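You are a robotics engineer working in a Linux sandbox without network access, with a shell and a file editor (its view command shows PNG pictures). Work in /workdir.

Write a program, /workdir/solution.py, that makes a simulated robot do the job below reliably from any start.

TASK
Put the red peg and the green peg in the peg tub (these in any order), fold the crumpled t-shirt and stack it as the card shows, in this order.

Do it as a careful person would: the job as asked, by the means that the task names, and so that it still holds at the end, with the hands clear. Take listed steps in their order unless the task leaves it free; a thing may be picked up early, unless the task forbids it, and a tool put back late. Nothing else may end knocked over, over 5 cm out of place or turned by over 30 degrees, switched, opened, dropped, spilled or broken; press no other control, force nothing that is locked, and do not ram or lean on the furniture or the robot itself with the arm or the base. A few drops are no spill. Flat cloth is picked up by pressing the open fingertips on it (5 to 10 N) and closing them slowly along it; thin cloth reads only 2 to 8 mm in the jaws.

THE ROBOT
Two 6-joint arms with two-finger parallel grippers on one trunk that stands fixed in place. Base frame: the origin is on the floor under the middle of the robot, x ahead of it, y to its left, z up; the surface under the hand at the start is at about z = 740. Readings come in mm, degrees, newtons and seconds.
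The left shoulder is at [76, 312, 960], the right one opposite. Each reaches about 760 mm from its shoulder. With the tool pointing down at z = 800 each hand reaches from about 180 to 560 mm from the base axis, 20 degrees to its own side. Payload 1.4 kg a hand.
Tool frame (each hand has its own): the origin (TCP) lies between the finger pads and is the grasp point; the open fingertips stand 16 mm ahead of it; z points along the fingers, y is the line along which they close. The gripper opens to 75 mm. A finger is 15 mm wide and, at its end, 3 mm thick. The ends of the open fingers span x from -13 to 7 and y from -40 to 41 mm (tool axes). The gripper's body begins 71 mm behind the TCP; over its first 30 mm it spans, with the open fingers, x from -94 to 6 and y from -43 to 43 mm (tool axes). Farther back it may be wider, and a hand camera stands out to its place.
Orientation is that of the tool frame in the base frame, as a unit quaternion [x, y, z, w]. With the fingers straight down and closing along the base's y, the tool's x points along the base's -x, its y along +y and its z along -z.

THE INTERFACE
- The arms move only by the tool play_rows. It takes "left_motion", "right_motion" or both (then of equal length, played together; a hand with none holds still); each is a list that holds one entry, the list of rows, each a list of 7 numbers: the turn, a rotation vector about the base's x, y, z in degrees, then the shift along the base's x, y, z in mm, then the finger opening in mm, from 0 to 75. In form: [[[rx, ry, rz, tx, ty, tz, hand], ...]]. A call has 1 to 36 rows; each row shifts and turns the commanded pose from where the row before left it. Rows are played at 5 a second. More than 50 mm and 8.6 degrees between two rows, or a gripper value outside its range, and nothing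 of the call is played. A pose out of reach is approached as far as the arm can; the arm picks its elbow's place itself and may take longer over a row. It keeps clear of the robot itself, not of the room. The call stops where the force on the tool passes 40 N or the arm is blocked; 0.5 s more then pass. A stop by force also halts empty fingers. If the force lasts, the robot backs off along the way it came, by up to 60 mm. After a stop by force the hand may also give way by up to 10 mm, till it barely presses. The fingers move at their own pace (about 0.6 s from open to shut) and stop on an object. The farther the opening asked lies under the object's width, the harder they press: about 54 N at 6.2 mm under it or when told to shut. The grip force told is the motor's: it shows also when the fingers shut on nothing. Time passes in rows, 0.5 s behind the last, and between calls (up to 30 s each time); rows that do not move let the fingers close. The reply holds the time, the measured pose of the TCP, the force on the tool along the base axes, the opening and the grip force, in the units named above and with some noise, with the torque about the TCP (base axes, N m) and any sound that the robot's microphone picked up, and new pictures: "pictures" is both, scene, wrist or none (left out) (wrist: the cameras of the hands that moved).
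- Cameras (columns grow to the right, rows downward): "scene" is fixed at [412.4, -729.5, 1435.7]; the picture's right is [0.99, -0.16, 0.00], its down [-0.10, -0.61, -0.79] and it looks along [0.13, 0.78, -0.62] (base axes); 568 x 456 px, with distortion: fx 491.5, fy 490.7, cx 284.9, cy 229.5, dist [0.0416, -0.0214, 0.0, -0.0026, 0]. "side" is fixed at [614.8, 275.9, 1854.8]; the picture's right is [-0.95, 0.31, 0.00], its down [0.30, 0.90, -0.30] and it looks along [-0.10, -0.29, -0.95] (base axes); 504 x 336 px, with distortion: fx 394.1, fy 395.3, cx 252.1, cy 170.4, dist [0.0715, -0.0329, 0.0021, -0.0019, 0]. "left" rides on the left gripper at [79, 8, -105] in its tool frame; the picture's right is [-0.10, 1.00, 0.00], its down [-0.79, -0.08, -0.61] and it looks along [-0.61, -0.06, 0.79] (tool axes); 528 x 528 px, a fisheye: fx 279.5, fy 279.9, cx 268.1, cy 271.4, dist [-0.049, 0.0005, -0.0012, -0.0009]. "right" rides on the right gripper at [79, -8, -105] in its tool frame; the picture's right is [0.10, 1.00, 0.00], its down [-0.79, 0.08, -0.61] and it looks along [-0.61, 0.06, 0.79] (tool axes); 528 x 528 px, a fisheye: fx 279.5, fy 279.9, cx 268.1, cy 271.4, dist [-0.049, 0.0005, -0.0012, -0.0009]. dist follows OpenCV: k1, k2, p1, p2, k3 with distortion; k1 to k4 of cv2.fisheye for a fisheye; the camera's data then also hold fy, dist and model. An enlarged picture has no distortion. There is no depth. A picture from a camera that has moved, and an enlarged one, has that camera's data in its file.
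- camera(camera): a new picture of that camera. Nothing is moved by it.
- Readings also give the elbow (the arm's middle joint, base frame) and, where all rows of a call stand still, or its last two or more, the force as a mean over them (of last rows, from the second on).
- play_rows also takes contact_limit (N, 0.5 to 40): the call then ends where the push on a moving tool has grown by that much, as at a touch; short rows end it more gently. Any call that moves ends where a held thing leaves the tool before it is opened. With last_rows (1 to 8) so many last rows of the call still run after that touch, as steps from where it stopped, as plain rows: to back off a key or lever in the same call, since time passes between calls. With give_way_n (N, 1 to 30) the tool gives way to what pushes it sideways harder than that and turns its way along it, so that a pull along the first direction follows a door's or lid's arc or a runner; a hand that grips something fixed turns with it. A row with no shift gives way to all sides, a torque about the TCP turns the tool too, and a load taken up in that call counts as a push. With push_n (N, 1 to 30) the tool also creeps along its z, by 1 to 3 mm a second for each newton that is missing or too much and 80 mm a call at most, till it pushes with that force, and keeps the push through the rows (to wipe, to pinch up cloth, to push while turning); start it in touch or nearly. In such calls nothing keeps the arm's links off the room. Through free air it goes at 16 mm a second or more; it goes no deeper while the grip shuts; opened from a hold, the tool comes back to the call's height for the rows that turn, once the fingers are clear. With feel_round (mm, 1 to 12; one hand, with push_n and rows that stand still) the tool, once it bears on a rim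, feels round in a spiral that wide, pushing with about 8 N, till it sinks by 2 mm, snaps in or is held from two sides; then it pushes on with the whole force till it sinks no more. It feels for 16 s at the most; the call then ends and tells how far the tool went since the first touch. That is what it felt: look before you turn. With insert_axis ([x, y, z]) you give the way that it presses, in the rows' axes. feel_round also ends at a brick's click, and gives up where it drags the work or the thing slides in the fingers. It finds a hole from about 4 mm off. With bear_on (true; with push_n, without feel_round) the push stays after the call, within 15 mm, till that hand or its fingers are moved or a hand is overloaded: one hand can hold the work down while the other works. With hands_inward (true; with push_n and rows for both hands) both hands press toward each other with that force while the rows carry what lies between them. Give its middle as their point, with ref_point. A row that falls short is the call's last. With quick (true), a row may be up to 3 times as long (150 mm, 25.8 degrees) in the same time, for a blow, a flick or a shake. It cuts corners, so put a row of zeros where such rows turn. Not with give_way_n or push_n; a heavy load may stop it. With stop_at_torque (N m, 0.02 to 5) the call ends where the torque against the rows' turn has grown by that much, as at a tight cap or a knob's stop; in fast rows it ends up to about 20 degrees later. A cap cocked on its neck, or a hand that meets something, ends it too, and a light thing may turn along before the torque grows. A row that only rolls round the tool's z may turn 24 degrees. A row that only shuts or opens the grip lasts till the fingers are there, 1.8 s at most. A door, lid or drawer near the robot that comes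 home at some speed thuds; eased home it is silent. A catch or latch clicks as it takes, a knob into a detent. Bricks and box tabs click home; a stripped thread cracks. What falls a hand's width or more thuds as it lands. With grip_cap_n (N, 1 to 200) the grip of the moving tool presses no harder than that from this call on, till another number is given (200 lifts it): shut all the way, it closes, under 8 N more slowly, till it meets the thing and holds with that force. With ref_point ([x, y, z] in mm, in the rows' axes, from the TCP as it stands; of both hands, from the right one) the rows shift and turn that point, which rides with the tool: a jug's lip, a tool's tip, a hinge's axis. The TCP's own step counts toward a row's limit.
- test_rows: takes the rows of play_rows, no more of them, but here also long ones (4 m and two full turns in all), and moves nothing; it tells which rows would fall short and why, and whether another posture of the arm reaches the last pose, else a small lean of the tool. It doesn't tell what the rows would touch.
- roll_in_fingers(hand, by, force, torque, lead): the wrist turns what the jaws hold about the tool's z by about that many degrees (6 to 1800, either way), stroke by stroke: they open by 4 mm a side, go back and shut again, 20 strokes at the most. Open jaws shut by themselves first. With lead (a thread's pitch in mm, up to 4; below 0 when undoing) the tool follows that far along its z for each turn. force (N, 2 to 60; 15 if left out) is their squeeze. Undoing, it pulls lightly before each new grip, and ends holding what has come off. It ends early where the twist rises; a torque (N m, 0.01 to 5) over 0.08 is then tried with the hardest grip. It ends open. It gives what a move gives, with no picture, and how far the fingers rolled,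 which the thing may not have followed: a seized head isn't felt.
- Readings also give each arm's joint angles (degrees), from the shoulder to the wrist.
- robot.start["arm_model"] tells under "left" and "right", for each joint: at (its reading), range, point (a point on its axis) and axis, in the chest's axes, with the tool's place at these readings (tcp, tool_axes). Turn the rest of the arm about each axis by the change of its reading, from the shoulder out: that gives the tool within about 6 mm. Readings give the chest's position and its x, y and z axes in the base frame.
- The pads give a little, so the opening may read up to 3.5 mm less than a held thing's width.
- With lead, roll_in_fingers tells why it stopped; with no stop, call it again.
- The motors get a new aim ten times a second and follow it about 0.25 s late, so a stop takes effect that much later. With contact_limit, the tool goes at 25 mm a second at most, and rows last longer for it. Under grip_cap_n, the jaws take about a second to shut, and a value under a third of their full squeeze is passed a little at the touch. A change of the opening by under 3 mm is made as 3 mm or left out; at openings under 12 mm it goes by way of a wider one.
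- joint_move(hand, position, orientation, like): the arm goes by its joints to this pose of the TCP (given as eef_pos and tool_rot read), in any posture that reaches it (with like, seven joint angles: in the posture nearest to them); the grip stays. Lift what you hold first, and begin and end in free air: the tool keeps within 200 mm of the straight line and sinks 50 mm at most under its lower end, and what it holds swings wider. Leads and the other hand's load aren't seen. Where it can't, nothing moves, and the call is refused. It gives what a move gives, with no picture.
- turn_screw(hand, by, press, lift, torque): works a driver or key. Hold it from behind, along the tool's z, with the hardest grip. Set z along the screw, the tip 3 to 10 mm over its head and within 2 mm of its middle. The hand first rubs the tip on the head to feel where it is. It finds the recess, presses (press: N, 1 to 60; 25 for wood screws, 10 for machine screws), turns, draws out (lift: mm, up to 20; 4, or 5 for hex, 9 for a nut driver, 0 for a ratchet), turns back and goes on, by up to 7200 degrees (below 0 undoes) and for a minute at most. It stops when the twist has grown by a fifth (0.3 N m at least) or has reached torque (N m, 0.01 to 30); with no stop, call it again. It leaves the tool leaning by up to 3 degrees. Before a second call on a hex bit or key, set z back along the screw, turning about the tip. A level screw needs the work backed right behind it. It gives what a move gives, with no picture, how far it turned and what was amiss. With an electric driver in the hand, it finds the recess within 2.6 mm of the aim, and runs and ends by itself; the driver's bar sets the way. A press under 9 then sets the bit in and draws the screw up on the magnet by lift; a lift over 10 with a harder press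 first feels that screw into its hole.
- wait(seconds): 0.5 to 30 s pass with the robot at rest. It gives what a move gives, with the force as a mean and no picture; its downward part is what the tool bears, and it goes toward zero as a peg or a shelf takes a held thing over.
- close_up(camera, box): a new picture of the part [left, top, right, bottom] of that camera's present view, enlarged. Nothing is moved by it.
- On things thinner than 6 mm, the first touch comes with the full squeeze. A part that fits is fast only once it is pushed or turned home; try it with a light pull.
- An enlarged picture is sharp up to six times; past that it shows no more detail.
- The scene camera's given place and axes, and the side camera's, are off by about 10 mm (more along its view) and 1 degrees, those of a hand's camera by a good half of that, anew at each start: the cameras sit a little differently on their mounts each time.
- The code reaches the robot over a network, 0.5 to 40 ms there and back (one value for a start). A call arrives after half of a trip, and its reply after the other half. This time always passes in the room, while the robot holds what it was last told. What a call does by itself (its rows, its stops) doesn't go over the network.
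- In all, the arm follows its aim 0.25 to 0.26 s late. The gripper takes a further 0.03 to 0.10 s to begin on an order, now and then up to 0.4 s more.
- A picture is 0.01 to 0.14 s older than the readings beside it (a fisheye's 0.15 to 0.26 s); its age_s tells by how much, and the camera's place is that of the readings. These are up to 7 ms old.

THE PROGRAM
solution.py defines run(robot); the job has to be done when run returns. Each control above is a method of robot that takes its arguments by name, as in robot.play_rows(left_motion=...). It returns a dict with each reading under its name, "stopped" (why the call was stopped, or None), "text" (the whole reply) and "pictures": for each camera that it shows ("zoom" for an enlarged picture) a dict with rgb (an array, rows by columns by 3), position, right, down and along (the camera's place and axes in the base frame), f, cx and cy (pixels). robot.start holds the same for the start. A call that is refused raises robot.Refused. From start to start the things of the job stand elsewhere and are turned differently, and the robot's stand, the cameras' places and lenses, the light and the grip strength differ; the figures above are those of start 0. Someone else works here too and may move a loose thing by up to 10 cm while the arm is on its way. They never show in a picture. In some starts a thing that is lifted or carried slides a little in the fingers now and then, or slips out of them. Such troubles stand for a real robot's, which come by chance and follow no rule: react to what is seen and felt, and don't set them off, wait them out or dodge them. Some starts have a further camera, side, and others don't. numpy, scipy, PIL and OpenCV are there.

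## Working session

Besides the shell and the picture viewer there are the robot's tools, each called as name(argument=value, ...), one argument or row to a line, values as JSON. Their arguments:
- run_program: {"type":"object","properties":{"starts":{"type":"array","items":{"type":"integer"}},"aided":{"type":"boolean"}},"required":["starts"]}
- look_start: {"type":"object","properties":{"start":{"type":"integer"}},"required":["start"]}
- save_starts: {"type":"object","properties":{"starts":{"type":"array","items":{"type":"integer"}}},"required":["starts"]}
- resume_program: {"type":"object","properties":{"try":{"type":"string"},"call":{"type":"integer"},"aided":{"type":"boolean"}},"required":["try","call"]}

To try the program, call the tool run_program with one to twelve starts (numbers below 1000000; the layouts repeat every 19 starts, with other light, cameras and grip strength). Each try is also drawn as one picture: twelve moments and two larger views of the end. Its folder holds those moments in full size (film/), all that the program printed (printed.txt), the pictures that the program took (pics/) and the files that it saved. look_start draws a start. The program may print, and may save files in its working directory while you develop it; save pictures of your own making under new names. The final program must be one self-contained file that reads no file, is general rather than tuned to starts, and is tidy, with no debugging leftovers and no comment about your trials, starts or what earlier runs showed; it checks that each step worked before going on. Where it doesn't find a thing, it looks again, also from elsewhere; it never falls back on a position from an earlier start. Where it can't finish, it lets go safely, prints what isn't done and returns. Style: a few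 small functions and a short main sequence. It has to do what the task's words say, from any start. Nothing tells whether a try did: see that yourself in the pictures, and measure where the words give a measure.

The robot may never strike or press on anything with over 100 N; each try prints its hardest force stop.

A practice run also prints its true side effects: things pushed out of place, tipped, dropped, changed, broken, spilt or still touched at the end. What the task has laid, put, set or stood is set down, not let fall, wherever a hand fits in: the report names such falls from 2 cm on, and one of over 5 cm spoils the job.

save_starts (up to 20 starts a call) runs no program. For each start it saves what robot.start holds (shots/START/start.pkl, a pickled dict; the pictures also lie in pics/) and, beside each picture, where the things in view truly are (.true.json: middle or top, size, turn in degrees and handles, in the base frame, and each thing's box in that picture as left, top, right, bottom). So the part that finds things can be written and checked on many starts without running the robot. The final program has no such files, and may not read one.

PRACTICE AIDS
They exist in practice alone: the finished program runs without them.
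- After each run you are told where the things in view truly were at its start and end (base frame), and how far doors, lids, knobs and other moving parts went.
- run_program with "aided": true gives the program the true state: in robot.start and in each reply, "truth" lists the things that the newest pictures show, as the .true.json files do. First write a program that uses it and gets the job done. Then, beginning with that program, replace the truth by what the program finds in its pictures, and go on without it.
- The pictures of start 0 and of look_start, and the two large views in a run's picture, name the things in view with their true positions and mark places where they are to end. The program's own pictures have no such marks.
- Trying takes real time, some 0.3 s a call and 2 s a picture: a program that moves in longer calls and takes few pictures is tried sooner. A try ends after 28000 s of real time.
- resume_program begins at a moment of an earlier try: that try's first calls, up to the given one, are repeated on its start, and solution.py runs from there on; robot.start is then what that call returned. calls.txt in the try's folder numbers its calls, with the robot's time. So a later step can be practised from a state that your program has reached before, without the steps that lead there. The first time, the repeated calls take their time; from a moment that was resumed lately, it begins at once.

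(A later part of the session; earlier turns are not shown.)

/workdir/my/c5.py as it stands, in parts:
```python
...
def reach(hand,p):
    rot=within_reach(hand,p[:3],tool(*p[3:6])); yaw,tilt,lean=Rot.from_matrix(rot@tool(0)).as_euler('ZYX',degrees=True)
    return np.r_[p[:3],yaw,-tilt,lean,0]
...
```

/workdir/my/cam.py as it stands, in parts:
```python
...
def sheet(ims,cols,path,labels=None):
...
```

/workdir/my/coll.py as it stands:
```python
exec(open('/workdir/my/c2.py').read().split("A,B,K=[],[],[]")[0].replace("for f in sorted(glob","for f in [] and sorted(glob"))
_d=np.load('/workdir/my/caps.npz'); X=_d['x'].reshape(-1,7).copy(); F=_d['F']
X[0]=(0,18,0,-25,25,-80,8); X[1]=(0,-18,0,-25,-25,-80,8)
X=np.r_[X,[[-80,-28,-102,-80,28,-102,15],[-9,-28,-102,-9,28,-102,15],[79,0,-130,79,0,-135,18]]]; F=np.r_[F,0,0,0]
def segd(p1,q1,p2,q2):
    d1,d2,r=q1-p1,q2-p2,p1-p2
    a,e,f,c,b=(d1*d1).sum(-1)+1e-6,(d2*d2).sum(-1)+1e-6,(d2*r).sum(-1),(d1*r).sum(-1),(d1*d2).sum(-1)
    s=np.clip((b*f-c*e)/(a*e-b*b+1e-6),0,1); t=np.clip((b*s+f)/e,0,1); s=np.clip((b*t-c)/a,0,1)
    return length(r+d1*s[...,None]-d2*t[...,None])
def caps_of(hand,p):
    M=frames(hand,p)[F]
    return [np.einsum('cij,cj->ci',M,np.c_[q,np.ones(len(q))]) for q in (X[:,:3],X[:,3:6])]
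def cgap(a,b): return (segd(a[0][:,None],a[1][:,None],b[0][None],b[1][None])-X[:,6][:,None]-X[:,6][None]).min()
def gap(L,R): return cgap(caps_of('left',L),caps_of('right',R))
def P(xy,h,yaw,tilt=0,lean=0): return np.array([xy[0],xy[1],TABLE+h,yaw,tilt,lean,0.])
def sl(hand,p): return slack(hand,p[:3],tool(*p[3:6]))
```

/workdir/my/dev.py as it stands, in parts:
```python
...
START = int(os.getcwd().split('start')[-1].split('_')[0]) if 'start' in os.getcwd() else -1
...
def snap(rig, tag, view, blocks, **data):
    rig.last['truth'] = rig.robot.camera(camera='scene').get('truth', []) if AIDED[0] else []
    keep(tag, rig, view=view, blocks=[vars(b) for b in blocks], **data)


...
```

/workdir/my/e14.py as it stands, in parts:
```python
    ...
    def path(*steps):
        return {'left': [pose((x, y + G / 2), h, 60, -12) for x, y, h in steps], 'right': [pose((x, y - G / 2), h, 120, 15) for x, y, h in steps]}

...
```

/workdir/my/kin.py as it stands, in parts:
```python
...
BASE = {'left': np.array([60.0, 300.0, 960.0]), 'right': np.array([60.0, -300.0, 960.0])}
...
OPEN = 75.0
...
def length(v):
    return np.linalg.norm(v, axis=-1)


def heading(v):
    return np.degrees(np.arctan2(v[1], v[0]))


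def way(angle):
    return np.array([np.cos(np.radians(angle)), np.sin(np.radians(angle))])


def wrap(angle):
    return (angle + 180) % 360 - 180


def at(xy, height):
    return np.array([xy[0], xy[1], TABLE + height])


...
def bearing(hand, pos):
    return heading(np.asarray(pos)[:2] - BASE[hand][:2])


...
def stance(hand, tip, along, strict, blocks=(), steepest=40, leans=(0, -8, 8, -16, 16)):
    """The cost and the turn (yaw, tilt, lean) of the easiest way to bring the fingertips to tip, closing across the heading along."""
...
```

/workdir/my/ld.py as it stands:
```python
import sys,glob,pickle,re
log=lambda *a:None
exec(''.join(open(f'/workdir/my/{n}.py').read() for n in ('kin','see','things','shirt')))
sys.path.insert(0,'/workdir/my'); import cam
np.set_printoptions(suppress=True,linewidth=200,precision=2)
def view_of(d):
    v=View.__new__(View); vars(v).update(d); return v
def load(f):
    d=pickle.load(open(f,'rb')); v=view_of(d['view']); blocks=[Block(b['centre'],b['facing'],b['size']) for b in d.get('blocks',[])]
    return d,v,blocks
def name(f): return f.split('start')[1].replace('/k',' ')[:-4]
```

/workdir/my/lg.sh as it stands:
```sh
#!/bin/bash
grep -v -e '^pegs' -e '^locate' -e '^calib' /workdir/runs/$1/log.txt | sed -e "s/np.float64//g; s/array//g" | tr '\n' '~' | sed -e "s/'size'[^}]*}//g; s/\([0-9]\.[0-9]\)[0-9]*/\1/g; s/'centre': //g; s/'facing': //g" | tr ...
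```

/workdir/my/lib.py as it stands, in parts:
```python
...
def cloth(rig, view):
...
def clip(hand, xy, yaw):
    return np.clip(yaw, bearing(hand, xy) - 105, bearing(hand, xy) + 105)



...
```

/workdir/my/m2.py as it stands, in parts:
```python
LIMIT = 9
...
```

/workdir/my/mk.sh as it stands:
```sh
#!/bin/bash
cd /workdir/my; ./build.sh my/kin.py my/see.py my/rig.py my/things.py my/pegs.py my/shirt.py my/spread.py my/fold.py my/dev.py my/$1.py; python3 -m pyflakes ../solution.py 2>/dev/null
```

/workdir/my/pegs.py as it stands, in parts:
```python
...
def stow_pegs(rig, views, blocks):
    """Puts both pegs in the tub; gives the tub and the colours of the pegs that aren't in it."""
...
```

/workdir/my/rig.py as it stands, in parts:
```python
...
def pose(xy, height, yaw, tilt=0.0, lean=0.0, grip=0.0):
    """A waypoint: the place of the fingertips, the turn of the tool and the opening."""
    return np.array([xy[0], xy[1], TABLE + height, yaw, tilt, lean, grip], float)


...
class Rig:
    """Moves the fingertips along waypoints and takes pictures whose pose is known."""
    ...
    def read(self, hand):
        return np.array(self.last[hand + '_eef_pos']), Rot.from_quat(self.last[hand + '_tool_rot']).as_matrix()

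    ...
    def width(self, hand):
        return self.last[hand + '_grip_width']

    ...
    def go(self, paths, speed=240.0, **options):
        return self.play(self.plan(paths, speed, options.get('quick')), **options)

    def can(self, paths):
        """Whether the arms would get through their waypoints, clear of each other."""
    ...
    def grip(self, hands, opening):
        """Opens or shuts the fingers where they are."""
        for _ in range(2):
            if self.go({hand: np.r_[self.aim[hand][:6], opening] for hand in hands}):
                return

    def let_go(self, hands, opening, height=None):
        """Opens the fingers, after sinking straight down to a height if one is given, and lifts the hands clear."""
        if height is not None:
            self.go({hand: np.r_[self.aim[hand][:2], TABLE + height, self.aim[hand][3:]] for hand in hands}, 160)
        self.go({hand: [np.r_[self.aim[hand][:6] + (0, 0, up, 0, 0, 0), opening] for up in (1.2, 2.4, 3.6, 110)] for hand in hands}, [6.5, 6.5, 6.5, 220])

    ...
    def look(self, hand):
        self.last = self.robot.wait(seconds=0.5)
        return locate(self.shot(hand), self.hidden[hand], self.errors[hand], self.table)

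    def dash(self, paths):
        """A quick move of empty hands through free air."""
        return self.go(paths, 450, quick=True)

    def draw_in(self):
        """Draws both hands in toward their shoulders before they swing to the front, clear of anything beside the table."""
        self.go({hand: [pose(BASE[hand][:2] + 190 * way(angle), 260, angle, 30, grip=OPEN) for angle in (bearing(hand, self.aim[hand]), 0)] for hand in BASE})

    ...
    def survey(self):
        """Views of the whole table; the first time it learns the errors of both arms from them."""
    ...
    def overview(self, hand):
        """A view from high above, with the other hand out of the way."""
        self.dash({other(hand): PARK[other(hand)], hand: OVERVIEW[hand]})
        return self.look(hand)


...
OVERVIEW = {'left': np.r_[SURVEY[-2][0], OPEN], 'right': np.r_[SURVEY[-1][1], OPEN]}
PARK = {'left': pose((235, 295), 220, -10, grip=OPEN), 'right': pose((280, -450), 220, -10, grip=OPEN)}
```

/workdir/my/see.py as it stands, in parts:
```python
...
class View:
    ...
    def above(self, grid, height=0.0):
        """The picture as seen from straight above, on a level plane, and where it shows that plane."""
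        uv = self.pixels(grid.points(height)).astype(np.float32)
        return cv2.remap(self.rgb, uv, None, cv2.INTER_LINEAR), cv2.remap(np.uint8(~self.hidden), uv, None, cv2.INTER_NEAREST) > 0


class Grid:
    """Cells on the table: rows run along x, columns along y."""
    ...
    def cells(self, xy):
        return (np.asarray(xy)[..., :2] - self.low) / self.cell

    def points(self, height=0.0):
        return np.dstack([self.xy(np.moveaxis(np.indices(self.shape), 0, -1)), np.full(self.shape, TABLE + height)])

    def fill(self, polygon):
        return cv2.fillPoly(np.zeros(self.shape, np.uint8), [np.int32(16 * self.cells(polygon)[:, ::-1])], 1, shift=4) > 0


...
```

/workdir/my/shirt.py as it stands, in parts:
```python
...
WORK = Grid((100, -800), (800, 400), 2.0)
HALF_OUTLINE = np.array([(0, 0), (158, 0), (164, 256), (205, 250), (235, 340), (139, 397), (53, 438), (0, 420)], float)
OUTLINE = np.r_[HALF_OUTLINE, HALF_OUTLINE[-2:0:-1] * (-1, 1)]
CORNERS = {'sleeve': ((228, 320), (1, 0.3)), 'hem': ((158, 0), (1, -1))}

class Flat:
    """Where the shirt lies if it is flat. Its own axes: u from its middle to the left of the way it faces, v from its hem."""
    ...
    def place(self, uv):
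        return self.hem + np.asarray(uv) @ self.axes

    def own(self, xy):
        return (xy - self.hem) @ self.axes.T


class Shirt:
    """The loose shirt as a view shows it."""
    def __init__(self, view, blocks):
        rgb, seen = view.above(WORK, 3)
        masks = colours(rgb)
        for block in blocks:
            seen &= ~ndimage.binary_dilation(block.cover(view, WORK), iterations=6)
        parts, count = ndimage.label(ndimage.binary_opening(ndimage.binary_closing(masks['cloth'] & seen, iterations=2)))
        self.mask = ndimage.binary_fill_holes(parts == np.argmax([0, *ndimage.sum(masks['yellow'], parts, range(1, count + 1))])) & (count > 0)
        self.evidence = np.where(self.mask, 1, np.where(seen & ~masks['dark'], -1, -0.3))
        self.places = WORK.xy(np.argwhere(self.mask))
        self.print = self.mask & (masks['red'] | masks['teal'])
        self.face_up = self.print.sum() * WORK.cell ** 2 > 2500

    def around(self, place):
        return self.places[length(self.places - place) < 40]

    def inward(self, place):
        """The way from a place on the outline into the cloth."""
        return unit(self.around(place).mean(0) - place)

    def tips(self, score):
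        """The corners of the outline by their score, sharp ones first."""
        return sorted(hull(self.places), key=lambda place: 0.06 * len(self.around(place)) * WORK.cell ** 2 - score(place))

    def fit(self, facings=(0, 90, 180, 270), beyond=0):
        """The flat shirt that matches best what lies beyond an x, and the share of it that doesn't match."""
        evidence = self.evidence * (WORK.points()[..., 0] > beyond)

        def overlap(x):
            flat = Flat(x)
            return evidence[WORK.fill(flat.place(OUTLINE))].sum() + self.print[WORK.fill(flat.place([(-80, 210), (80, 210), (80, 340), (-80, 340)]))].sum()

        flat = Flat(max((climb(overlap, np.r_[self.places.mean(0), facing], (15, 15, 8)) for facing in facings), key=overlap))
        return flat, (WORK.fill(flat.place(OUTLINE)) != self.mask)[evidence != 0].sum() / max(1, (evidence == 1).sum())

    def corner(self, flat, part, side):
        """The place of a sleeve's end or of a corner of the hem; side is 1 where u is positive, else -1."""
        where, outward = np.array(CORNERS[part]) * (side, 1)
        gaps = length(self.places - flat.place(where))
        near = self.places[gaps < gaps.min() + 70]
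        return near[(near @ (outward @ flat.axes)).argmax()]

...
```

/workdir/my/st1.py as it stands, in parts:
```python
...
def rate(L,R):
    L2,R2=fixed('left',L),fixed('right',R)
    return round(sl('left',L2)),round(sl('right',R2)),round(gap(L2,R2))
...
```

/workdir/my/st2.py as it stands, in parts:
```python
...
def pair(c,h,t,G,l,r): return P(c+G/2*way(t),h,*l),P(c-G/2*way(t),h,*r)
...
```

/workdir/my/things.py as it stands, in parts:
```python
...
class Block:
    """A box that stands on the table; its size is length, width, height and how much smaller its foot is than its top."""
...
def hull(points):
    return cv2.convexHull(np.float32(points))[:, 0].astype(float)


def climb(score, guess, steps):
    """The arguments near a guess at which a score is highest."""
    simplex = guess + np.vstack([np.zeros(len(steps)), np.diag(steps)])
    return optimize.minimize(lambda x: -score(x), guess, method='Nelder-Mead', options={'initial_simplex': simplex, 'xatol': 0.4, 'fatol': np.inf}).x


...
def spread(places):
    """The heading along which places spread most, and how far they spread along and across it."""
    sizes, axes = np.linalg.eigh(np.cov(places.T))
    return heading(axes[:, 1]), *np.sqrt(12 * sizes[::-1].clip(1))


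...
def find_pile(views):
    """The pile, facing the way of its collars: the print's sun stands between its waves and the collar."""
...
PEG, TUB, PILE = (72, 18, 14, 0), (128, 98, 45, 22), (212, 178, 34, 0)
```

```bash
cd /workdir; my/lg.sh 025_start16 220; my/lg.sh 026_start16 220; H=3 G="(180,-200),(560,520)" python3 my/show.py 1.3 3 'runs/022_start16/k02*' 'runs/025_start16/k05*' 'runs/026_start16/k02*'; cat > /tmp/t.py <<'E'
import sys; sys.path.insert(0,'/workdir/my'); from st2 import *
G=172;res=[]
for l,r in itertools.product(((45,-30,10),(45,-35,5),(35,-30,0),(45,-25,15)),((120,22,22),(105,22,25),(105,15,30),(95,15,30))):
    a=np.array([[rate(*pair(np.array(c)+(dx,0),h,90,G,l,r)) for dx,h in ((0,58),(32,100),(200,280))] for c in ((175,123),(178,70),(180,207),(184,263),(232,155),(232,64),(230,381))])
    print(l,r,a[:-1].min((0,1)),a[-1].min(0))
E
python3 /tmp/t.py
```

```text
  [206.5|3] l [427  92 888] e[-4  4 -2  0  0  0] F[ 2 -1  0] w39.6 f0 r [ 290 -176  893] e[0 0 3 0 0 0] F[4 1 3] w39.8 f0 stops so far: 1
  [209.0|7] l [429 -83 749] e[-2 -1  7  0  0  0] F[-1  1  4] w39.6 f0 r [294 -63 745] e[4 2 3 1 0 0] F[ 0 -1  6] w39.8 f0 stops so far: 1
  [212.4|24] l [430 -89 748] e[-1 -7 11 -1  0  0] F[ 6 -4  3] w4.6 f36 r [308 -56 745] e[17 10 11  2 -3 -1] F[ 0 -2  5] w3.8 f33 stops so far: 1
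  [214.7|36] l [ 410  -55 1015] e[-6 -4 -5  0  0 -1] F[-8  4 -6] w4.3 f35 r [ 306 -130 1019] e[ 2  0 -1  0  0 -1] F[ 1  0 -2] w3.4 f55 stops so far: 1
## 1 half t=214.7 open 0.2 top 1036.0 [[448, -266, 747], [332, -300, 759], [396, -148, 911], [387, -136, 963], [322, -108, 1025]]
  [218.7|59] l [ 426  193 1178] e[ 1 -6 -2  0  0 -1] F[2 0 3] w4.3 f34 r [ 421   60 1177] e[-3 -1 -3  0  2  0] F[-6 -4 -8] w3.4 f56 stops so far: 1
## 2 hang t=219.8 open 0.1 top 1210.0 [[467, 118, 806], [493, 34, 800], [471, 119, 1053], [481, 169, 1132], [413, 93, 1193]]
  [222.8|83] l [228 196 944] e[ 3 -3 -1 -1 -1  0] F[ 4 -2  2] w3.6 f55 r [227  66 944] e[ 2  4 -1  1  0  0] F[6 7 1] w3.4 f55 stops so far: 1
## 3 mid t=222.8 open 0.3 top 981.0 [[460, 151, 748], [459, 25, 753], [285, 120, 811], [279, 195, 885], [224, 96, 953]]
  [225.9|108] l [424 193 772] e[-2 -6  2 -1 -1  0] F[-6 -1  3] w3.6 f55 r [425  64 773] e[-1  3  3  1  0  0] F[-9 -5  0] w3.4 f56 stops so far: 1
## 4 down t=225.9 open 0.2 top 810.0 [[464, 154, 748], [461, 25, 752], [320, 116, 748], [396, 199, 746], [427, 94, 782]]
  [227.7|120] l [445 195 865] e[-5 -4 -5  0  0  0] F[ 0 -1 -2] w29.5 f0 r [448  58 863] e[-2 -3 -7 -1  1 -1] F[-9 -7 -2] w30.5 f0 stops so far: 1
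  [229.0|124] l [299 416 960] e[-1 -4  0  0  0  0] F[3 1 2] w74.9 f0 r [400  57 965] e[ 0 -3 -5  0  1  0] F[8 7 4] w74.9 f0 stops so far: 1
## 5 laid t=230.0 open 0.2 top 803.0 [[465, 152, 749], [461, 24, 752], [320, 116, 748], [395, 199, 747], [404, 96, 769]]
  [231.6|178] l [284 309 887] e[-3  1 -3  0  0  0] F[6 2 0] w36.0 f0 r [293 -78 888] e[ 2 -2 -2 -1  0 -1] F[4 3 1] w36.0 f0 stops so far: 1
  [233.9|186] l [287 184 745] e[ 0 -4  3 -1  0  0] F[0 2 8] w36.0 f0 r [294   5 747] e[3 0 5 0 0 0] F[ 0 -1  6] w36.0 f0 stops so far: 1
  [246.5|276] l [294 177 743] e[  7 -10   9  -3  -2   0] F[2 1 8] w1.0 f52 r [301  12 746] e[10  6 11  1 -2 -1] F[ 0 -2  6] w7.0 f20 stops so far: 1
  [250.9|303] l [ 428  459 1039] e[-2 -4 -1  0  0  0] F[-4 -4 -4] w1.0 f51 r [ 429  294 1034] e[ 0 -5 -6 -1  1  0] F[ -6 -10  -4] w6.7 f18 stops so far: 1
## 1 hang t=252.1 open 0.1 top 1055.0 [[415, 431, 827], [468, 308, 870], [394, 396, 910], [390, 464, 897], [446, 355, 836]]
  [255.4|330] l [230 461 801] e[ 2 -2 -1  0 -1  0] F[2 1 0] w1.0 f51 r [232 299 804] e[4 0 2 0 0 0] F[3 5 0] w6.5 f17 stops so far: 1
  [257.0|340] l [218 462 898] e[ 0 -1 -4  0  0  0] F[-2 -1 -1] w33.8 f0 r [219 299 896] e[ 2 -1 -6 -1  0  0] F[ 3 10  1] w34.3 f0 stops so far: 1
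  [258.5|342] l [378 379 939] e[-2 -1 -1  0  0  0] F[-7 -1 -3] w74.9 f0 r [ 301 -101  967] e[ 1 -1 -3  0  0  0] F[5 4 3] w74.9 f0 stops so far: 1
## 2 laid t=259.5 open 0.3 top 822.0 [[402, 442, 793], [376, 260, 763], [325, 391, 786], [343, 469, 782], [431, 362, 785]]
(45, -30, 10) (120, 22, 22) [ 2  2 58] [  2   3 119]
(45, -30, 10) (105, 22, 25) [ 2  2 71] [  2   2 121]
(45, -30, 10) (105, 15, 30) [ 2  2 49] [  2   3 121]
(45, -30, 10) (95, 15, 30) [ 2  2 64] [  2   3 126]
(45, -35, 5) (120, 22, 22) [ 2  2 70] [  2   3 131]
(45, -35, 5) (105, 22, 25) [ 2  2 87] [  2   2 134]
(45, -35, 5) (105, 15, 30) [ 2  2 65] [  2   3 133]
(45, -35, 5) (95, 15, 30) [ 2  2 80] [  2   3 136]
(35, -30, 0) (120, 22, 22) [ 2  2 82] [  3   3 130]
(35, -30, 0) (105, 22, 25) [ 2  2 90] [  3   2 132]
(35, -30, 0) (105, 15, 30) [ 2  2 64] [  3   3 132]
(35, -30, 0) (95, 15, 30) [ 2  2 85] [  3   3 134]
(45, -25, 15) (120, 22, 22) [ 2  2 47] [  2   3 101]
(45, -25, 15) (105, 22, 25) [ 2  2 53] [  2   2 103]
(45, -25, 15) (105, 15, 30) [ 2  2 34] [  2   3 104]
(45, -25, 15) (95, 15, 30) [ 2  2 48] [  2   3 109]
```

View /workdir/my/a.png

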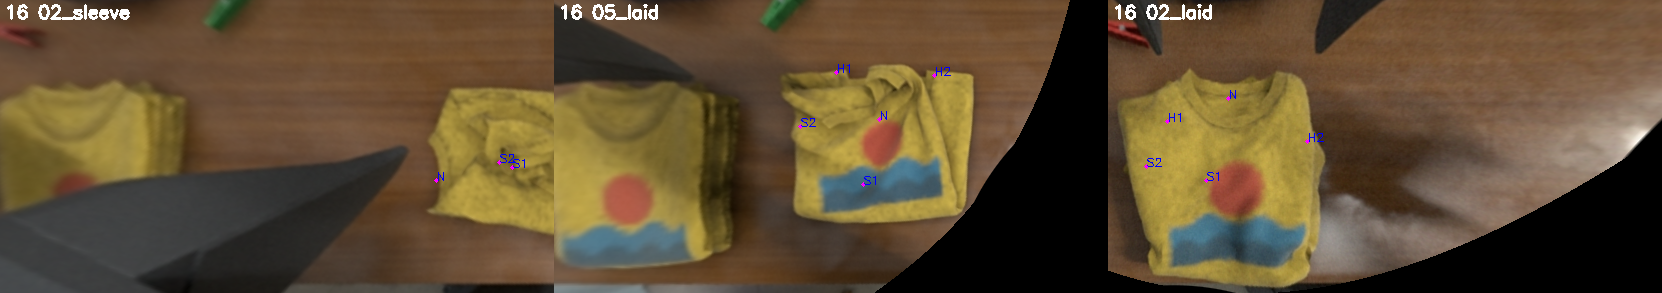

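```bash
cd /workdir
python3 - <<'E'
p='my/shirt.py'; s=open(p).read()
a=s.index("HALF_OUTLINE ="); b=s.index("CORNERS =")
s=s[:a]+'''WHOLE_HALF = np.array([(158, 0), (164, 256), (205, 250), (235, 340), (139, 397), (53, 438), (0, 420)])
YOKELESS_HALF = np.array([(152, 0), (160, 210), (245, 265), (240, 295), (150, 300), (0, 312)])
SHAPES = {'whole': (np.r_[WHOLE_HALF, WHOLE_HALF[::-1] * (-1, 1)], (0, 90, 180, 270)),
          'yokeless': (np.r_[YOKELESS_HALF, YOKELESS_HALF[::-1] * (-1, 1)], (180,)),
          'diagonal': (np.r_[[(130, 255), (215, 290), (205, 340)], WHOLE_HALF[4:], WHOLE_HALF[::-1] * (-1, 1)], (40,))}
'''+s[b:]
a=s.index("    def fit("); b=s.index("    def corner(")
s=s[:a]+'''    def fit(self, outline, facings, beyond=0):
        """The share of what lies beyond an x that doesn't match an outline, and where that outline matches best."""
        evidence = self.evidence * (WORK.points()[..., 0] > beyond)

        def overlap(x):
            flat = Flat(x)
            return evidence[WORK.fill(flat.place(outline))].sum() + self.print[WORK.fill(flat.place(PRINT))].sum()

        starts = [np.r_[self.places.mean(0) - Flat(np.r_[0, 0, facing]).place(outline.mean(0) * 0.9), facing] for facing in facings]
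        flat = Flat(max((climb(overlap, start, (15, 15, 8)) for start in starts), key=overlap))
        return (WORK.fill(flat.place(outline)) != self.mask)[evidence != 0].sum() / max(1, (evidence == 1).sum()), flat

'''+s[b:]
s=s.replace("CORNERS = {","PRINT = ((-80, 210), (80, 210), (80, 340), (-80, 340))\nCORNERS = {")
s=s.replace("self.face_up = self.print.sum() * WORK.cell ** 2 > 2500","self.face_up = (self.mask & masks['teal']).sum() * WORK.cell ** 2 > 1000")
open(p,'w').write(s)
E
cat > my/d8.py <<'E'
exec(open('/workdir/my/ld.py').read())
ims=[];L=[]
for f in [f for p in sys.argv[1:] for f in sorted(glob.glob(p))]:
    d,v,b=load(f); s=Shirt(v,b)
    if len(s.places)*4<80000: continue
    fits={n:s.fit(*SHAPES[n]) for n in SHAPES}; n=min(fits,key=lambda n:fits[n][0]); flat=fits[n][1]
    G=Grid((150,-720),(680,0),3.0)
    im=np.ascontiguousarray(v.above(G,3)[0][::-1,::-1]); px=lambda q:np.int32(np.array(G.shape)-1-G.cells(q))[...,::-1]
    cv2.polylines(im,[px(flat.place(SHAPES[n][0]))],True,(0,255,255),1)
    for p in CORNERS:
        for side in (1,-1): cv2.circle(im,tuple(px(s.corner(flat,p,side)).tolist()),3,(255,0,255),-1)
    cv2.putText(im,' '.join('%s%.2f'%(k[0],fits[k][0]) for k in fits)+' %d'%flat.facing+' up'*int(s.face_up),(2,im.shape[0]-4),0,.42,(255,255,255),1)
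    ims.append(im); L.append(name(f))
cam.sheet(ims,6,'/workdir/my/a.png',L)
E
python3 my/d8.py 'runs/028_*/k*look.pkl'
```

```text
(no output)
```

View /workdir/my/a.png

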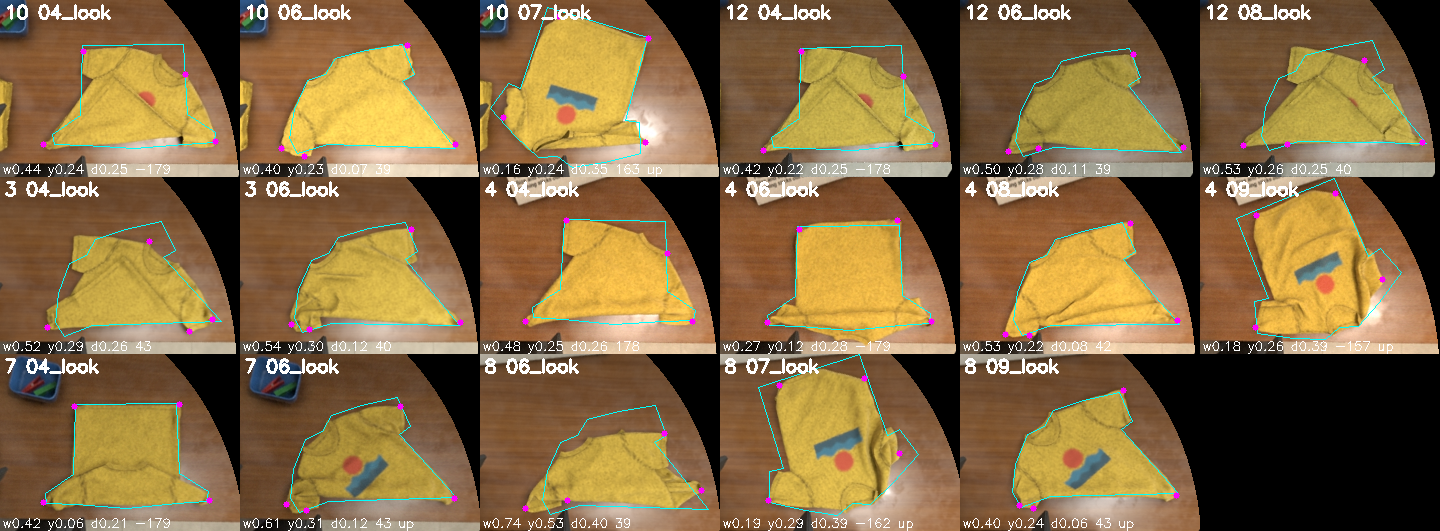

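```bash
cd /workdir; cp my/spread.py my/old/spread_028.py; cp my/fold.py my/old/fold_028.py; cat > my/spread.py <<'E'


# ---------------------------------------------------------------- spreading the shirt

LEFT_Y = -160.0
TWIST = {'left': 40, 'right': 100}
INWARD = ((595, 440, 440), (570, 360, 360), (405, 180, 180), (250, 20, 20))
OUTWARD = ((205, 475, 405), (305, 385, 315), (565, 125, 55), (565, 45, 20))


def see_shirt(rig, blocks, tag=''):
    view = rig.overview('right')
    snap(rig, tag, view, blocks)  # dev
    return Shirt(view, blocks)


def moved(waypoint, x=0.0, y=0.0, z=0.0, grip=None):
    return np.r_[waypoint[:3] + (x, y, z), waypoint[3:6], waypoint[6] if grip is None else grip]


def grasp_pose(hand, edge, inward, bite, opening, blocks):
    """The waypoint from which the fingers gather a bite of cloth from its edge, or None if it is out of reach."""
    xy = edge + (bite - opening / 2) * inward
    turned = stance(hand, at(xy, -4), heading(inward) + 90, 0.4, blocks, leans=(0,))[1]
    return turned and pose(xy, 0, *turned, grip=opening)


def reaches(rig, shirt, edges, blocks):
    """Whether the hands get to these places on the edge at the same time."""
    spots = {hand: grasp_pose(hand, edge, shirt.inward(edge), 30, 40, blocks) for hand, edge in edges.items()}
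    return all(spot is not None for spot in spots.values()) and rig.can({hand: [moved(spot, z=130), moved(spot, z=2)] for hand, spot in spots.items()})


def holds(rig, hands):
    return all(0.7 < rig.width(hand) < 20 for hand in hands)


def pinch(rig, spots, depth=11):
    """Presses the open fingertips on the cloth at these waypoints and closes them along it; tells whether all hold it."""
    log('pinch', spots)  # dev
    if not rig.dash({hand: moved(spot, z=130) for hand, spot in spots.items()}):
        return False
    rig.go({hand: [moved(spot, z=36), moved(spot, z=2)] for hand, spot in spots.items()}, [220, 60])
    low = {hand: moved(spot, z=max(rig.tip(hand)[2] - spot[2], 0) - depth) for hand, spot in spots.items()}
    steps = ((2, None), (0.8, None), (-1.6, 0), (-0.4, 0), (0.8, 0))
    if not rig.go({hand: [moved(spot, z=by, grip=grip) for by, grip in steps] for hand, spot in low.items()}, [70, 6.5, 6.5, 6.5, 6.5]):
        rig.grip(spots, 0)
    return holds(rig, spots)


def take(rig, hands, spot_for):
    """Pinches the cloth with each hand, biting deeper where one came up empty; spot_for gives the waypoints."""
    empty = list(hands)
    for deeper in (0, 14, 28):
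        spots = {hand: spot_for(hand, deeper) for hand in empty}
        if any(spot is None for spot in spots.values()):
            break
        pinch(rig, spots)
        empty = [hand for hand in hands if not holds(rig, [hand])]
        if not empty:
            return True
        rig.let_go(empty, 40)
    rig.let_go(hands, 40)
    return False


def take_edges(rig, shirt, edges, blocks, bite=38, opening=44):
    return take(rig, edges, lambda hand, deeper: grasp_pose(hand, edges[hand], shirt.inward(edges[hand]), bite + deeper, min(OPEN, opening + deeper), blocks))


def carry(rig, steps, gap, speed=220):
    """Takes both hands, a gap apart, through steps (left x, height, right x, height); the tools turn with the line between them."""
    first = {hand: rig.aim[hand].copy() for hand in BASE}
    paths = {hand: [] for hand in BASE}
    for left_x, left_height, right_x, right_height in steps:
        turned = wrap(heading((left_x - right_x, gap)) - heading(first['left'] - first['right']))
        for hand, xy, height in (('left', (left_x, LEFT_Y), left_height), ('right', (right_x, LEFT_Y - gap), right_height)):
            twist = np.clip(first[hand][3] + turned - bearing(hand, xy), -TWIST[hand], TWIST[hand])
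            paths[hand].append(pose(xy, height, bearing(hand, xy) + twist))
    return rig.go(paths, speed) and holds(rig, BASE)


def hang(rig, left_height, right_height):
    """Lifts the shirt by both hands and draws them apart till it is taut; gives the gap between them along y, or None."""
    gap = np.sqrt(max(length(rig.aim['left'][:2] - rig.aim['right'][:2]), 260) ** 2 - (left_height - right_height) ** 2) - 20
    rig.go({hand: moved(rig.aim[hand], z=70) for hand in BASE})
    while carry(rig, [(420, left_height, 420, right_height)], gap):
        lag = gap - (rig.tip('left') - rig.tip('right'))[1]
        log('stretch', round(gap), round(lag), np.round(rig.last['left_force']), np.round(rig.last['right_force']))  # dev
        if lag > 9 or gap > 480:
            return gap - 2.5 * max(lag - 6, 0)
        gap += 25


def spread_out(rig, shirt, edges, path, blocks):
    """Hangs the shirt from two places and lays it down along a path of (x, left height, right height)."""
    if take_edges(rig, shirt, edges, blocks):
        gap = hang(rig, *path[0][1:])
        laid = gap and carry(rig, [(x, left, x, right) for x, left, right in path], gap)
        rig.let_go(BASE, 44, None if laid else 60)


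def string_out(rig, shirt, blocks):
    """Hangs the shirt from its right end and trails it over the table, so that the corner farthest from there ends up at the right."""
    tips = shirt.tips(way(-90))
    tip = next((tip for tip in tips if grasp_pose('right', tip, shirt.inward(tip), 45, 64, blocks) is not None), tips[0])
    if take_edges(rig, shirt, {'right': tip}, blocks, *((38, 44) if shirt.bluntness(tip) < 0.35 else (45, 64))):
        path = [moved(rig.aim['right'], z=140), pose((340, -420), 540, -15), pose((340, -690), 545, -45), pose((340, -400), 275, -15), pose((340, -115), 22, 30)]
        laid = rig.go({'right': path}) and holds(rig, ['right'])
        rig.let_go(['right'], 50, None if laid else 60)


def lays(shirt):
    """The ways to go on from how the shirt lies: the places for both hands and the path, which is None once it is ready to be folded."""
    misfit, flat, shape = min(((*shirt.fit(*SHAPES[shape]), shape) for shape in SHAPES), key=lambda fit: fit[0])
    left, right = shirt.tips(way(90))[0], shirt.tips(way(-90))[0]
    log('fit', shape, round(flat.facing), '%.3f' % misfit, 'up' if shirt.face_up else 'down', left, right, '%.3f %.3f' % (shirt.bluntness(left), shirt.bluntness(right)))  # dev
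    if misfit < 0.19 and shape == 'diagonal':
        yield {'left': shirt.corner(flat, 'sleeve', 1), 'right': shirt.corner(flat, 'sleeve', -1)}, INWARD
    elif misfit < 0.2:
        own_left = -1 if shirt.face_up else 1
        for side, path in ((own_left, None), (-own_left, OUTWARD)):
            yield {'left': shirt.corner(flat, 'sleeve', side), 'right': shirt.corner(flat, 'hem', side)}, path
    elif length(left - right) > 420 and shirt.bluntness(left) > 0.87 * shirt.bluntness(right) and np.ptp(shirt.places[:, 0]) < 260:
        yield {'left': left, 'right': right}, INWARD


def flatten(rig, blocks):
    """Spreads the shirt till it offers its own left sleeve and hem corner; gives it and those two places, or None."""
    for _ in range(LIMIT):
        shirt = see_shirt(rig, blocks, 'look')
        edges, path = next((lay for lay in lays(shirt) if reaches(rig, shirt, lay[0], blocks)), (None, None))
        if edges is None:
            string_out(rig, shirt, blocks)
        elif path is None:
            return shirt, edges
        else:
            spread_out(rig, shirt, edges, path, blocks)
E
python3 - <<'E'
p='my/shirt.py'; s=open(p).read()
a=s.index("    def tips("); b=s.index("    def fit(")
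s=s[:a]+'''    def bluntness(self, place):
        """The share of a place's surroundings that is cloth."""
        return len(self.around(place)) * WORK.cell ** 2 / (np.pi * 40 ** 2)

    def tips(self, toward):
        """The corners of the outline, those farthest in a direction and the sharp ones first."""
        return sorted(hull(self.places), key=lambda place: 200 * self.bluntness(place) - place @ toward)

'''+s[b:]
open(p,'w').write(s)
E
cat > /tmp/t.py <<'E'
exec(open('/workdir/my/ld.py').read())
rows=[]
for f in sorted(glob.glob('/workdir/runs/028_*/k*look.pkl')):
    d,v,b=load(f); s=Shirt(v,b); c=np.array(d['truth']['own_corners'])[:,:2]
    l,r=s.tips(way(90))[0],s.tips(way(-90))[0]
    k=length(c-l).argmin(); kr=length(c-r).argmin()
    rows.append((d['truth']['lies_open']>0.55, 'HHSS'[k] if length(c-l).min()<45 else '-','HHSS'[kr] if length(c-r).min()<45 else '-',name(f),round(length(l-r)),np.ptp(s.places[:,0]),'%.2f %.2f  %.2f'%(s.bluntness(l),s.bluntness(r),s.bluntness(l)/s.bluntness(r))))
for r in sorted(rows):
    if not r[0]: print(*r[1:])
E
python3 /tmp/t.py
```

```text
- - 0 01_look 233 200.0 0.36 0.38  0.95
- - 1 01_look 235 180.0 0.38 0.37  1.03
- - 10 01_look 240 194.0 0.37 0.37  0.99
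- - 12 01_look 239 180.0 0.38 0.40  0.96
- - 16 01_look 240 214.0 0.39 0.38  1.02
- - 2 01_look 238 172.0 0.37 0.38  0.95
- - 3 01_look 240 178.0 0.38 0.38  0.99
- - 4 01_look 235 192.0 0.38 0.37  1.03
- - 5 01_look 242 196.0 0.38 0.37  1.00
- - 6 01_look 238 184.0 0.37 0.35  1.07
- - 7 01_look 242 206.0 0.39 0.35  1.10
- - 8 01_look 244 182.0 0.36 0.39  0.91
- H 0 02_look 351 212.0 0.35 0.27  1.31
- H 0 03_look 313 198.0 0.39 0.22  1.82
- H 1 02_look 335 202.0 0.34 0.30  1.16
- H 10 02_look 349 206.0 0.43 0.29  1.51
- H 12 02_look 348 210.0 0.39 0.26  1.47
- H 16 02_look 346 190.0 0.36 0.28  1.28
- H 2 02_look 338 260.0 0.35 0.28  1.23
- H 3 02_look 322 258.0 0.43 0.34  1.25
- H 4 02_look 399 218.0 0.29 0.26  1.11
- H 5 02_look 358 206.0 0.38 0.29  1.32
- H 8 02_look 350 246.0 0.39 0.29  1.35
- S 6 02_look 371 204.0 0.37 0.29  1.29
- S 7 02_look 350 174.0 0.36 0.28  1.28
H - 5 03_look 513 226.0 0.22 0.28  0.77
H - 7 07_look 505 240.0 0.27 0.26  1.03
H S 0 04_look 484 160.0 0.25 0.31  0.82
H S 0 05_look 500 162.0 0.23 0.32  0.72
H S 10 03_look 509 166.0 0.20 0.32  0.62
H S 12 03_look 509 204.0 0.20 0.28  0.74
H S 12 07_look 524 176.0 0.22 0.35  0.64
H S 2 03_look 507 220.0 0.28 0.32  0.89
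H S 3 03_look 435 214.0 0.34 0.28  1.21
H S 4 03_look 510 220.0 0.31 0.31  1.00
H S 8 03_look 511 250.0 0.28 0.32  0.86
H S 8 04_look 520 230.0 0.23 0.33  0.70
S H 0 06_look 511 172.0 0.34 0.23  1.45
S H 10 05_look 505 172.0 0.34 0.25  1.39
S H 12 05_look 497 204.0 0.33 0.26  1.30
S H 3 05_look 480 196.0 0.33 0.30  1.09
S H 4 07_look 514 202.0 0.31 0.27  1.17
S H 7 05_look 496 192.0 0.32 0.27  1.18
S H 8 05_look 503 202.0 0.36 0.31  1.19
S H 8 06_look 531 248.0 0.31 0.29  1.08
S H 8 08_look 443 226.0 0.32 0.26  1.22
S S 4 05_look 469 194.0 0.34 0.23  1.45
S S 6 03_look 467 146.0 0.33 0.26  1.26
S S 7 03_look 486 214.0 0.34 0.25  1.35
```

```bash
cd /workdir; python3 - <<'E'
p='my/spread.py'; s=open(p).read()
s=s.replace("> 0.87 * shirt.bluntness(right) and np.ptp(shirt.places[:, 0]) < 260","> 1.05 * shirt.bluntness(right) and np.ptp(shirt.places[:, 0]) < 280")
s=s.replace("*((38, 44) if shirt.bluntness(tip) < 0.35 else (45, 64)))","42, 60)").replace("bite=38, opening=44","bite=36, opening=46")
open(p,'w').write(s)
E
cat > my/fold.py <<'E'


# ---------------------------------------------------------------- folding

HALF_WIDTH = 94.0
AT_SHOULDERS = {'left': (-45, 15, -12), 'right': (60, 20, 0)}
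ABREAST = {'left': (40, -12, 0), 'right': (112, 20, 0)}
BACKWARD = {'left': (45, -30, 5), 'right': (105, 22, 25)}
SIDES = {'left': 1, 'right': -1}


def lay_and_fold_near_side(rig, shirt, edges, blocks):
    """Lays the shirt face down with its collar to the left and turns the held side in; tells whether the rest lies flat."""
    if not take_edges(rig, shirt, edges, blocks, 22, 30):
        return False
    gap = hang(rig, 470, 400)
    steps = [(605, 460, 605, 390), (420, 275, 420, 205), (240, 125, 236, 52), (250, 112, 246, 58), (290, 70, 285, 44), (322, 24, 306, 16)]
    if not (gap and carry(rig, steps, gap, [200, 200, 200, 110, 110, 110])):
        rig.let_go(BASE, 40, 60)
        return False
    rig.let_go(['right'], 30)
    rig.dash({'right': OVERVIEW['right']})
    view = rig.look('right')
    shirt = Shirt(view, blocks)
    snap(rig, 'held', view, blocks)  # dev
    misfit, flat = shirt.fit(SHAPES['whole'][0], [90], 330)
    edge = shirt.edge(flat, 1, 100, 300)
    log('held', flat.hem, flat.facing, '%.3f' % misfit, edge, flat.own(rig.tip('left')[:2]))  # dev
    more = np.clip(2 * (np.polyval(edge, 320) - HALF_WIDTH), -20, 80) if edge else 0
    rig.dash({'right': PARK['right']})
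    rig.go({'left': moved(rig.aim['left'], *(-more * flat.axes[0]), -6)}, 80)
    rig.let_go(['left'], 30)
    return misfit < 0.35 and not shirt.face_up


def fold_far_side(rig, blocks):
    """Turns the far side in by its sleeve; gives where the shirt lay, or None."""
    shirt = see_shirt(rig, blocks, 'near')
    misfit, flat = shirt.fit(SHAPES['whole'][0], [90], 330)
    log('near', flat.hem, flat.facing, '%.3f' % misfit, shirt.edge(flat, 1, 40, 380))  # dev
    sleeve = shirt.corner(flat, 'sleeve', -1)
    if take(rig, ['right'], lambda hand, deeper: grasp_pose(hand, sleeve, flat.axes[0], 22 + deeper, 30 + deeper, blocks)):
        spot, flap = rig.aim['right'], -flat.own(sleeve)[0] - HALF_WIDTH
        end = sleeve + (2 * flap - 20) * np.array([1, SLANT]) @ flat.axes
        log('far', flat.own(sleeve), flat.own(end), SLANT)  # dev
        rig.go({'right': [pose(spot[:2] + share * (end - spot[:2]), height, spot[3], (1 - share) * spot[4])
                          for share, height in ((0.12, 0.3 * flap), (0.5, 0.65 * flap), (0.85, 0.4 * flap + 5), (1, 18))]}, 150)
        rig.let_go(['right'], 30)
        return flat


def take_corners(rig, shirt, facing, turns):
    """Takes the two corners at one end of the folded shirt, the left hand the one that lies a quarter turn on from facing; gives their gap."""
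    def spot_for(hand, deeper):
        outward = way(facing + 45 * np.sign(wrap(heading(left) - facing)) * SIDES[hand])
        return pose(shirt.places[(shirt.places @ outward).argmax()] - (14 + deeper / 2) * outward, 0, *turns[hand], grip=40 + deeper)

    left = max(way(facing + 90), way(facing - 90), key=lambda side: side @ (1, 2))
    rig.dash({hand: moved(spot_for(hand, 0), 0, 130 * SIDES[hand], 150) for hand in BASE})
    return take(rig, BASE, spot_for) and length(rig.tip('left') - rig.tip('right'))


def swing(rig, steps, gap, speed):
    """Takes both hands, a gap apart, through steps (middle, height, heading from the right hand to the left, the tools' turns)."""
    return rig.go({hand: [pose(middle + side * gap / 2 * way(across), height, *turns[hand]) for middle, height, across, turns in steps]
                   for hand, side in SIDES.items()}, speed) and holds(rig, BASE)


def between(rig):
    return (rig.aim['left'][:2] + rig.aim['right'][:2]) / 2


def fold_in_half(rig, flat, y, blocks):
    """Hangs the strip by its shoulders, lays its hem half face down and the collar half over that, face up."""
    shirt = see_shirt(rig, blocks, 'strip')
    log('strip', shirt.edge(flat, 1, 40, 380), shirt.edge(flat, -1, 40, 380))  # dev
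    gap = take_corners(rig, shirt, flat.facing, AT_SHOULDERS)
    if not gap:
        return False
    start, across = between(rig), heading(rig.aim['left'] - rig.aim['right'])
    steps = [(start, 70, across, AT_SHOULDERS), (start - (0, 20), 280, 35, {'left': (-12, 8, -6), 'right': (80, 30, -10)}),
             ((380, y), 440, 70, {'left': (22, 0, 0), 'right': (105, 25, 0)}), ((450, y), 450, 90, ABREAST)]
    lay = [((x, y), height, 90, ABREAST) for x, height in ((450, 400), (243, 190), (243, 155), (350, 115), (430, 55), (452, 28))]
    laid = swing(rig, steps, gap, 200) and swing(rig, lay, gap, 140)
    rig.let_go(BASE, 30, None if laid else 60)
    return laid


def stack(rig, pile, blocks):
    """Hangs the folded shirt by the corners of its fold and lays it on the pile, collar first."""
    shirt = see_shirt(rig, blocks, 'packet')
    log('packet', cv2.minAreaRect(np.float32(shirt.places)))  # dev
    gap = take_corners(rig, shirt, 180, ABREAST)
    if not gap:
        return False
    start, across = between(rig), pile.facing + 90
    over = lambda ahead: pile.centre + ahead * pile.axes[0]
    steps = [(start + (20, 0), 80, 90, ABREAST), (start + (90, 0), 230, 90, ABREAST), (start + (120, 30), 310, 90, ABREAST), (over(95), 310, across, ABREAST)]
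    lay = [(over(95), 265, across, ABREAST), (over(-75), 100, across, BACKWARD), (over(-107), 62, across, BACKWARD)]
    laid = swing(rig, steps, gap, 180) and swing(rig, lay, gap, 130)
    rig.let_go(BASE, 34, None if laid else 80)
    return laid
E
cat > my/m2.py <<'E'

LIMIT = 10
SLANT = (0.1, 0.2, 0.3)[START % 3]


def run(robot):
    rig = Rig(robot)
    rig.draw_in()
    views = rig.survey()
    pile = find_pile(views)
    tub, left = stow_pegs(rig, views, [pile])
    blocks = [pile, tub]
    done = 0
    for _ in range(2):
        found = flatten(rig, blocks)
        if not found:
            break
        flat = lay_and_fold_near_side(rig, *found, blocks) and fold_far_side(rig, blocks)
        if flat:
            done = 1 + (fold_in_half(rig, flat, min(-130, pile.centre[1] - 240), blocks) and 1 + stack(rig, pile, blocks))
            break
    rig.dash(PARK)
    for hand in BASE:
        snap(rig, 'end', rig.overview(hand), blocks)
    log(rig.last['truth'])
    print(left, done)
E
my/mk.sh m2; cat > /tmp/e.py <<'E'
f=flatten(rig,blocks); flat=lay_and_fold_near_side(rig,*f,blocks); flat=fold_far_side(rig,blocks); fold_in_half(rig,flat,-150,blocks); stack(rig,Block((282,123),3,PILE),blocks); rig.dash(PARK)
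E
python3 my/mock.py "$(cat /tmp/e.py)" 'runs/028_start10/k0[12356]*' 'runs/028_start4/k06*' 'runs/011_start16/k01*' 'runs/011_start16/k01*' 'runs/022_start16/k01*' 'runs/022_start16/k02*' 'runs/025_start16/k05*'; grep -e '^[a-z]' -e GAP -e SLACK /tmp/mock_start16/log.txt | grep -v stretch | cut -c1-250
```

```text
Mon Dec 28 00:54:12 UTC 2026
fit diagonal 41 2.243 down [ 490. -124.] [ 532. -360.] 0.372 0.375
pinch {'right': array([ 530.7, -348.1,  740. ,    4.2,    0. ,    0. ,   60. ])}
fit diagonal 43 1.139 down [342. -98.] [ 400. -442.] 0.432 0.286
pinch {'right': array([ 395.2, -431. ,  740. ,   18.7,    0. ,    0. ,   60. ])}
fit diagonal 38 1.004 down [ 352. -116.] [ 296. -622.] 0.199 0.323
pinch {'right': array([ 302. , -611.6,  740. ,  -32.2,    0. ,    0. ,   60. ])}
fit diagonal 37 0.878 down [322. -96.] [ 264. -598.] 0.343 0.247
can ok
pinch {'left': array([ 326.1, -108.3,  740. ,   13.1,    0. ,    0. ,   46. ]), 'right': array([ 269.7, -586.3,  740. ,  -33.8,    0. ,    0. ,   46. ])}
  [74.4|1] l [ 250 -160  760] e[0 0 0 0 0 0] F[-1  1 -1] w3.0 f0 r [ 250 -646  760] e[0 0 0 0 0 0] F[0 0 0] w3.0 f0  SLACK left 20 [ 249 -159  760] -1
  [76.3|1] l [ 250 -160  870] e[0 0 0 0 0 0] F[-1  1 -1] w44.0 f0 r [ 250 -646  870] e[0 0 0 0 0 0] F[0 0 0] w44.0 f0  SLACK left 0 [ 249 -159  761] -1 SLACK left 1 [ 249 -159  762] -1 SLACK left 2 [ 249 -159  763] -1 SLACK left 4 [ 249 -159  799] -2
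fit diagonal 40 0.066 down [ 232. -128.] [ 244. -650.] 0.345 0.253
can ok
pinch {'left': array([ 238.8, -139.1,  740. ,   42.2,   -5. ,    0. ,   46. ]), 'right': array([ 532. , -497.7,  740. ,   57.3,    0. ,    0. ,   46. ])}
  [94.0|2] l [ 250 -160  760] e[0 0 0 0 0 0] F[-1  1 -1] w3.0 f0 r [ 250 -653  760] e[0 0 0 0 0 0] F[0 0 0] w3.0 f0  SLACK left 20 [ 250 -160  760] -1
  [95.9|2] l [ 250 -160  870] e[0 0 0 0 0 0] F[-1  1 -1] w44.0 f0 r [ 250 -653  870] e[0 0 0 0 0 0] F[0 0 0] w44.0 f0  SLACK left 0 [ 250 -160  761] -1 SLACK left 1 [ 250 -160  762] -1 SLACK left 2 [ 250 -160  763] -1 SLACK left 4 [ 249 -159  799] -2
fit yokeless -180 0.123 down [ 242. -144.] [ 244. -636.] 0.176 0.241
can ok
pinch {'left': array([ 246.7, -156.1,  740. ,   22.3,   -5. ,    0. ,   46. ]), 'right': array([ 511.4, -249.7,  740. ,  -33.6,    0. ,    0. ,   46. ])}
fit whole 85 0.027 down [378. -66.] [ 550. -522.] 0.348 0.318
can ok
pinch {'left': array([ 202.4, -154.8,  740. , -162.6,   40. ,    0. ,   30. ]), 'right': array([ 243.8, -482.1,  740. ,  -54.7,    0. ,    0. ,   30. ])}
held [ 395.8 -510.9] 84.83407414178265 0.021 (np.float64(0.05546147056580304), np.float64(151.64164360372442)) [105.1 342.9]
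near [ 337.  -476.1] 90.98691656711571 0.022 (np.float64(-0.08388086873681123), np.float64(104.53460018412437))
pinch {'right': array([ 547. , -128.1,  740. ,   99.4,    0. ,    0. ,   30. ])}
far [-223.   344.3] [ 15.  391.9] 0.2
strip (np.float64(-0.10292566215258116), np.float64(104.61161713486166)) (np.float64(-0.017224091781615415), np.float64(-106.20501387597687))
pinch {'left': array([432.3, -74.1, 740. , -45. ,  15. , -12. ,  40. ]), 'right': array([294.1, -49.7, 740. ,  60. ,  20. ,   0. ,  40. ])}
  [171.4|3] l [432 -74 870] e[0 0 0 0 0 0] F[-1  1 -1] w40.0 f0 r [294 -50 870] e[0 0 0 0 0 0] F[0 0 0] w40.0 f0  GAP 14
  [173.1|3] l [432 -74 742] e[0 0 0 0 0 0] F[-1  1 -1] w40.0 f0 r [294 -50 742] e[0 0 0 0 0 0] F[0 0 0] w40.0 f0  GAP 19
  [179.3|3] l [ 450  -80 1190] e[0 0 0 0 0 0] F[-1  1 -1] w3.0 f0 r [ 450 -220 1190] e[0 0 0 0 0 0] F[0 0 0] w3.0 f0  GAP 23
packet ((373.0, 100.0), (252.0, 206.0), 90.0)
pinch {'left': array([289.9, 192.1, 740. ,  40. , -12. ,   0. ,  40. ]), 'right': array([291.9,   1.9, 740. , 112. ,  20. ,   0. ,  40. ])}
```

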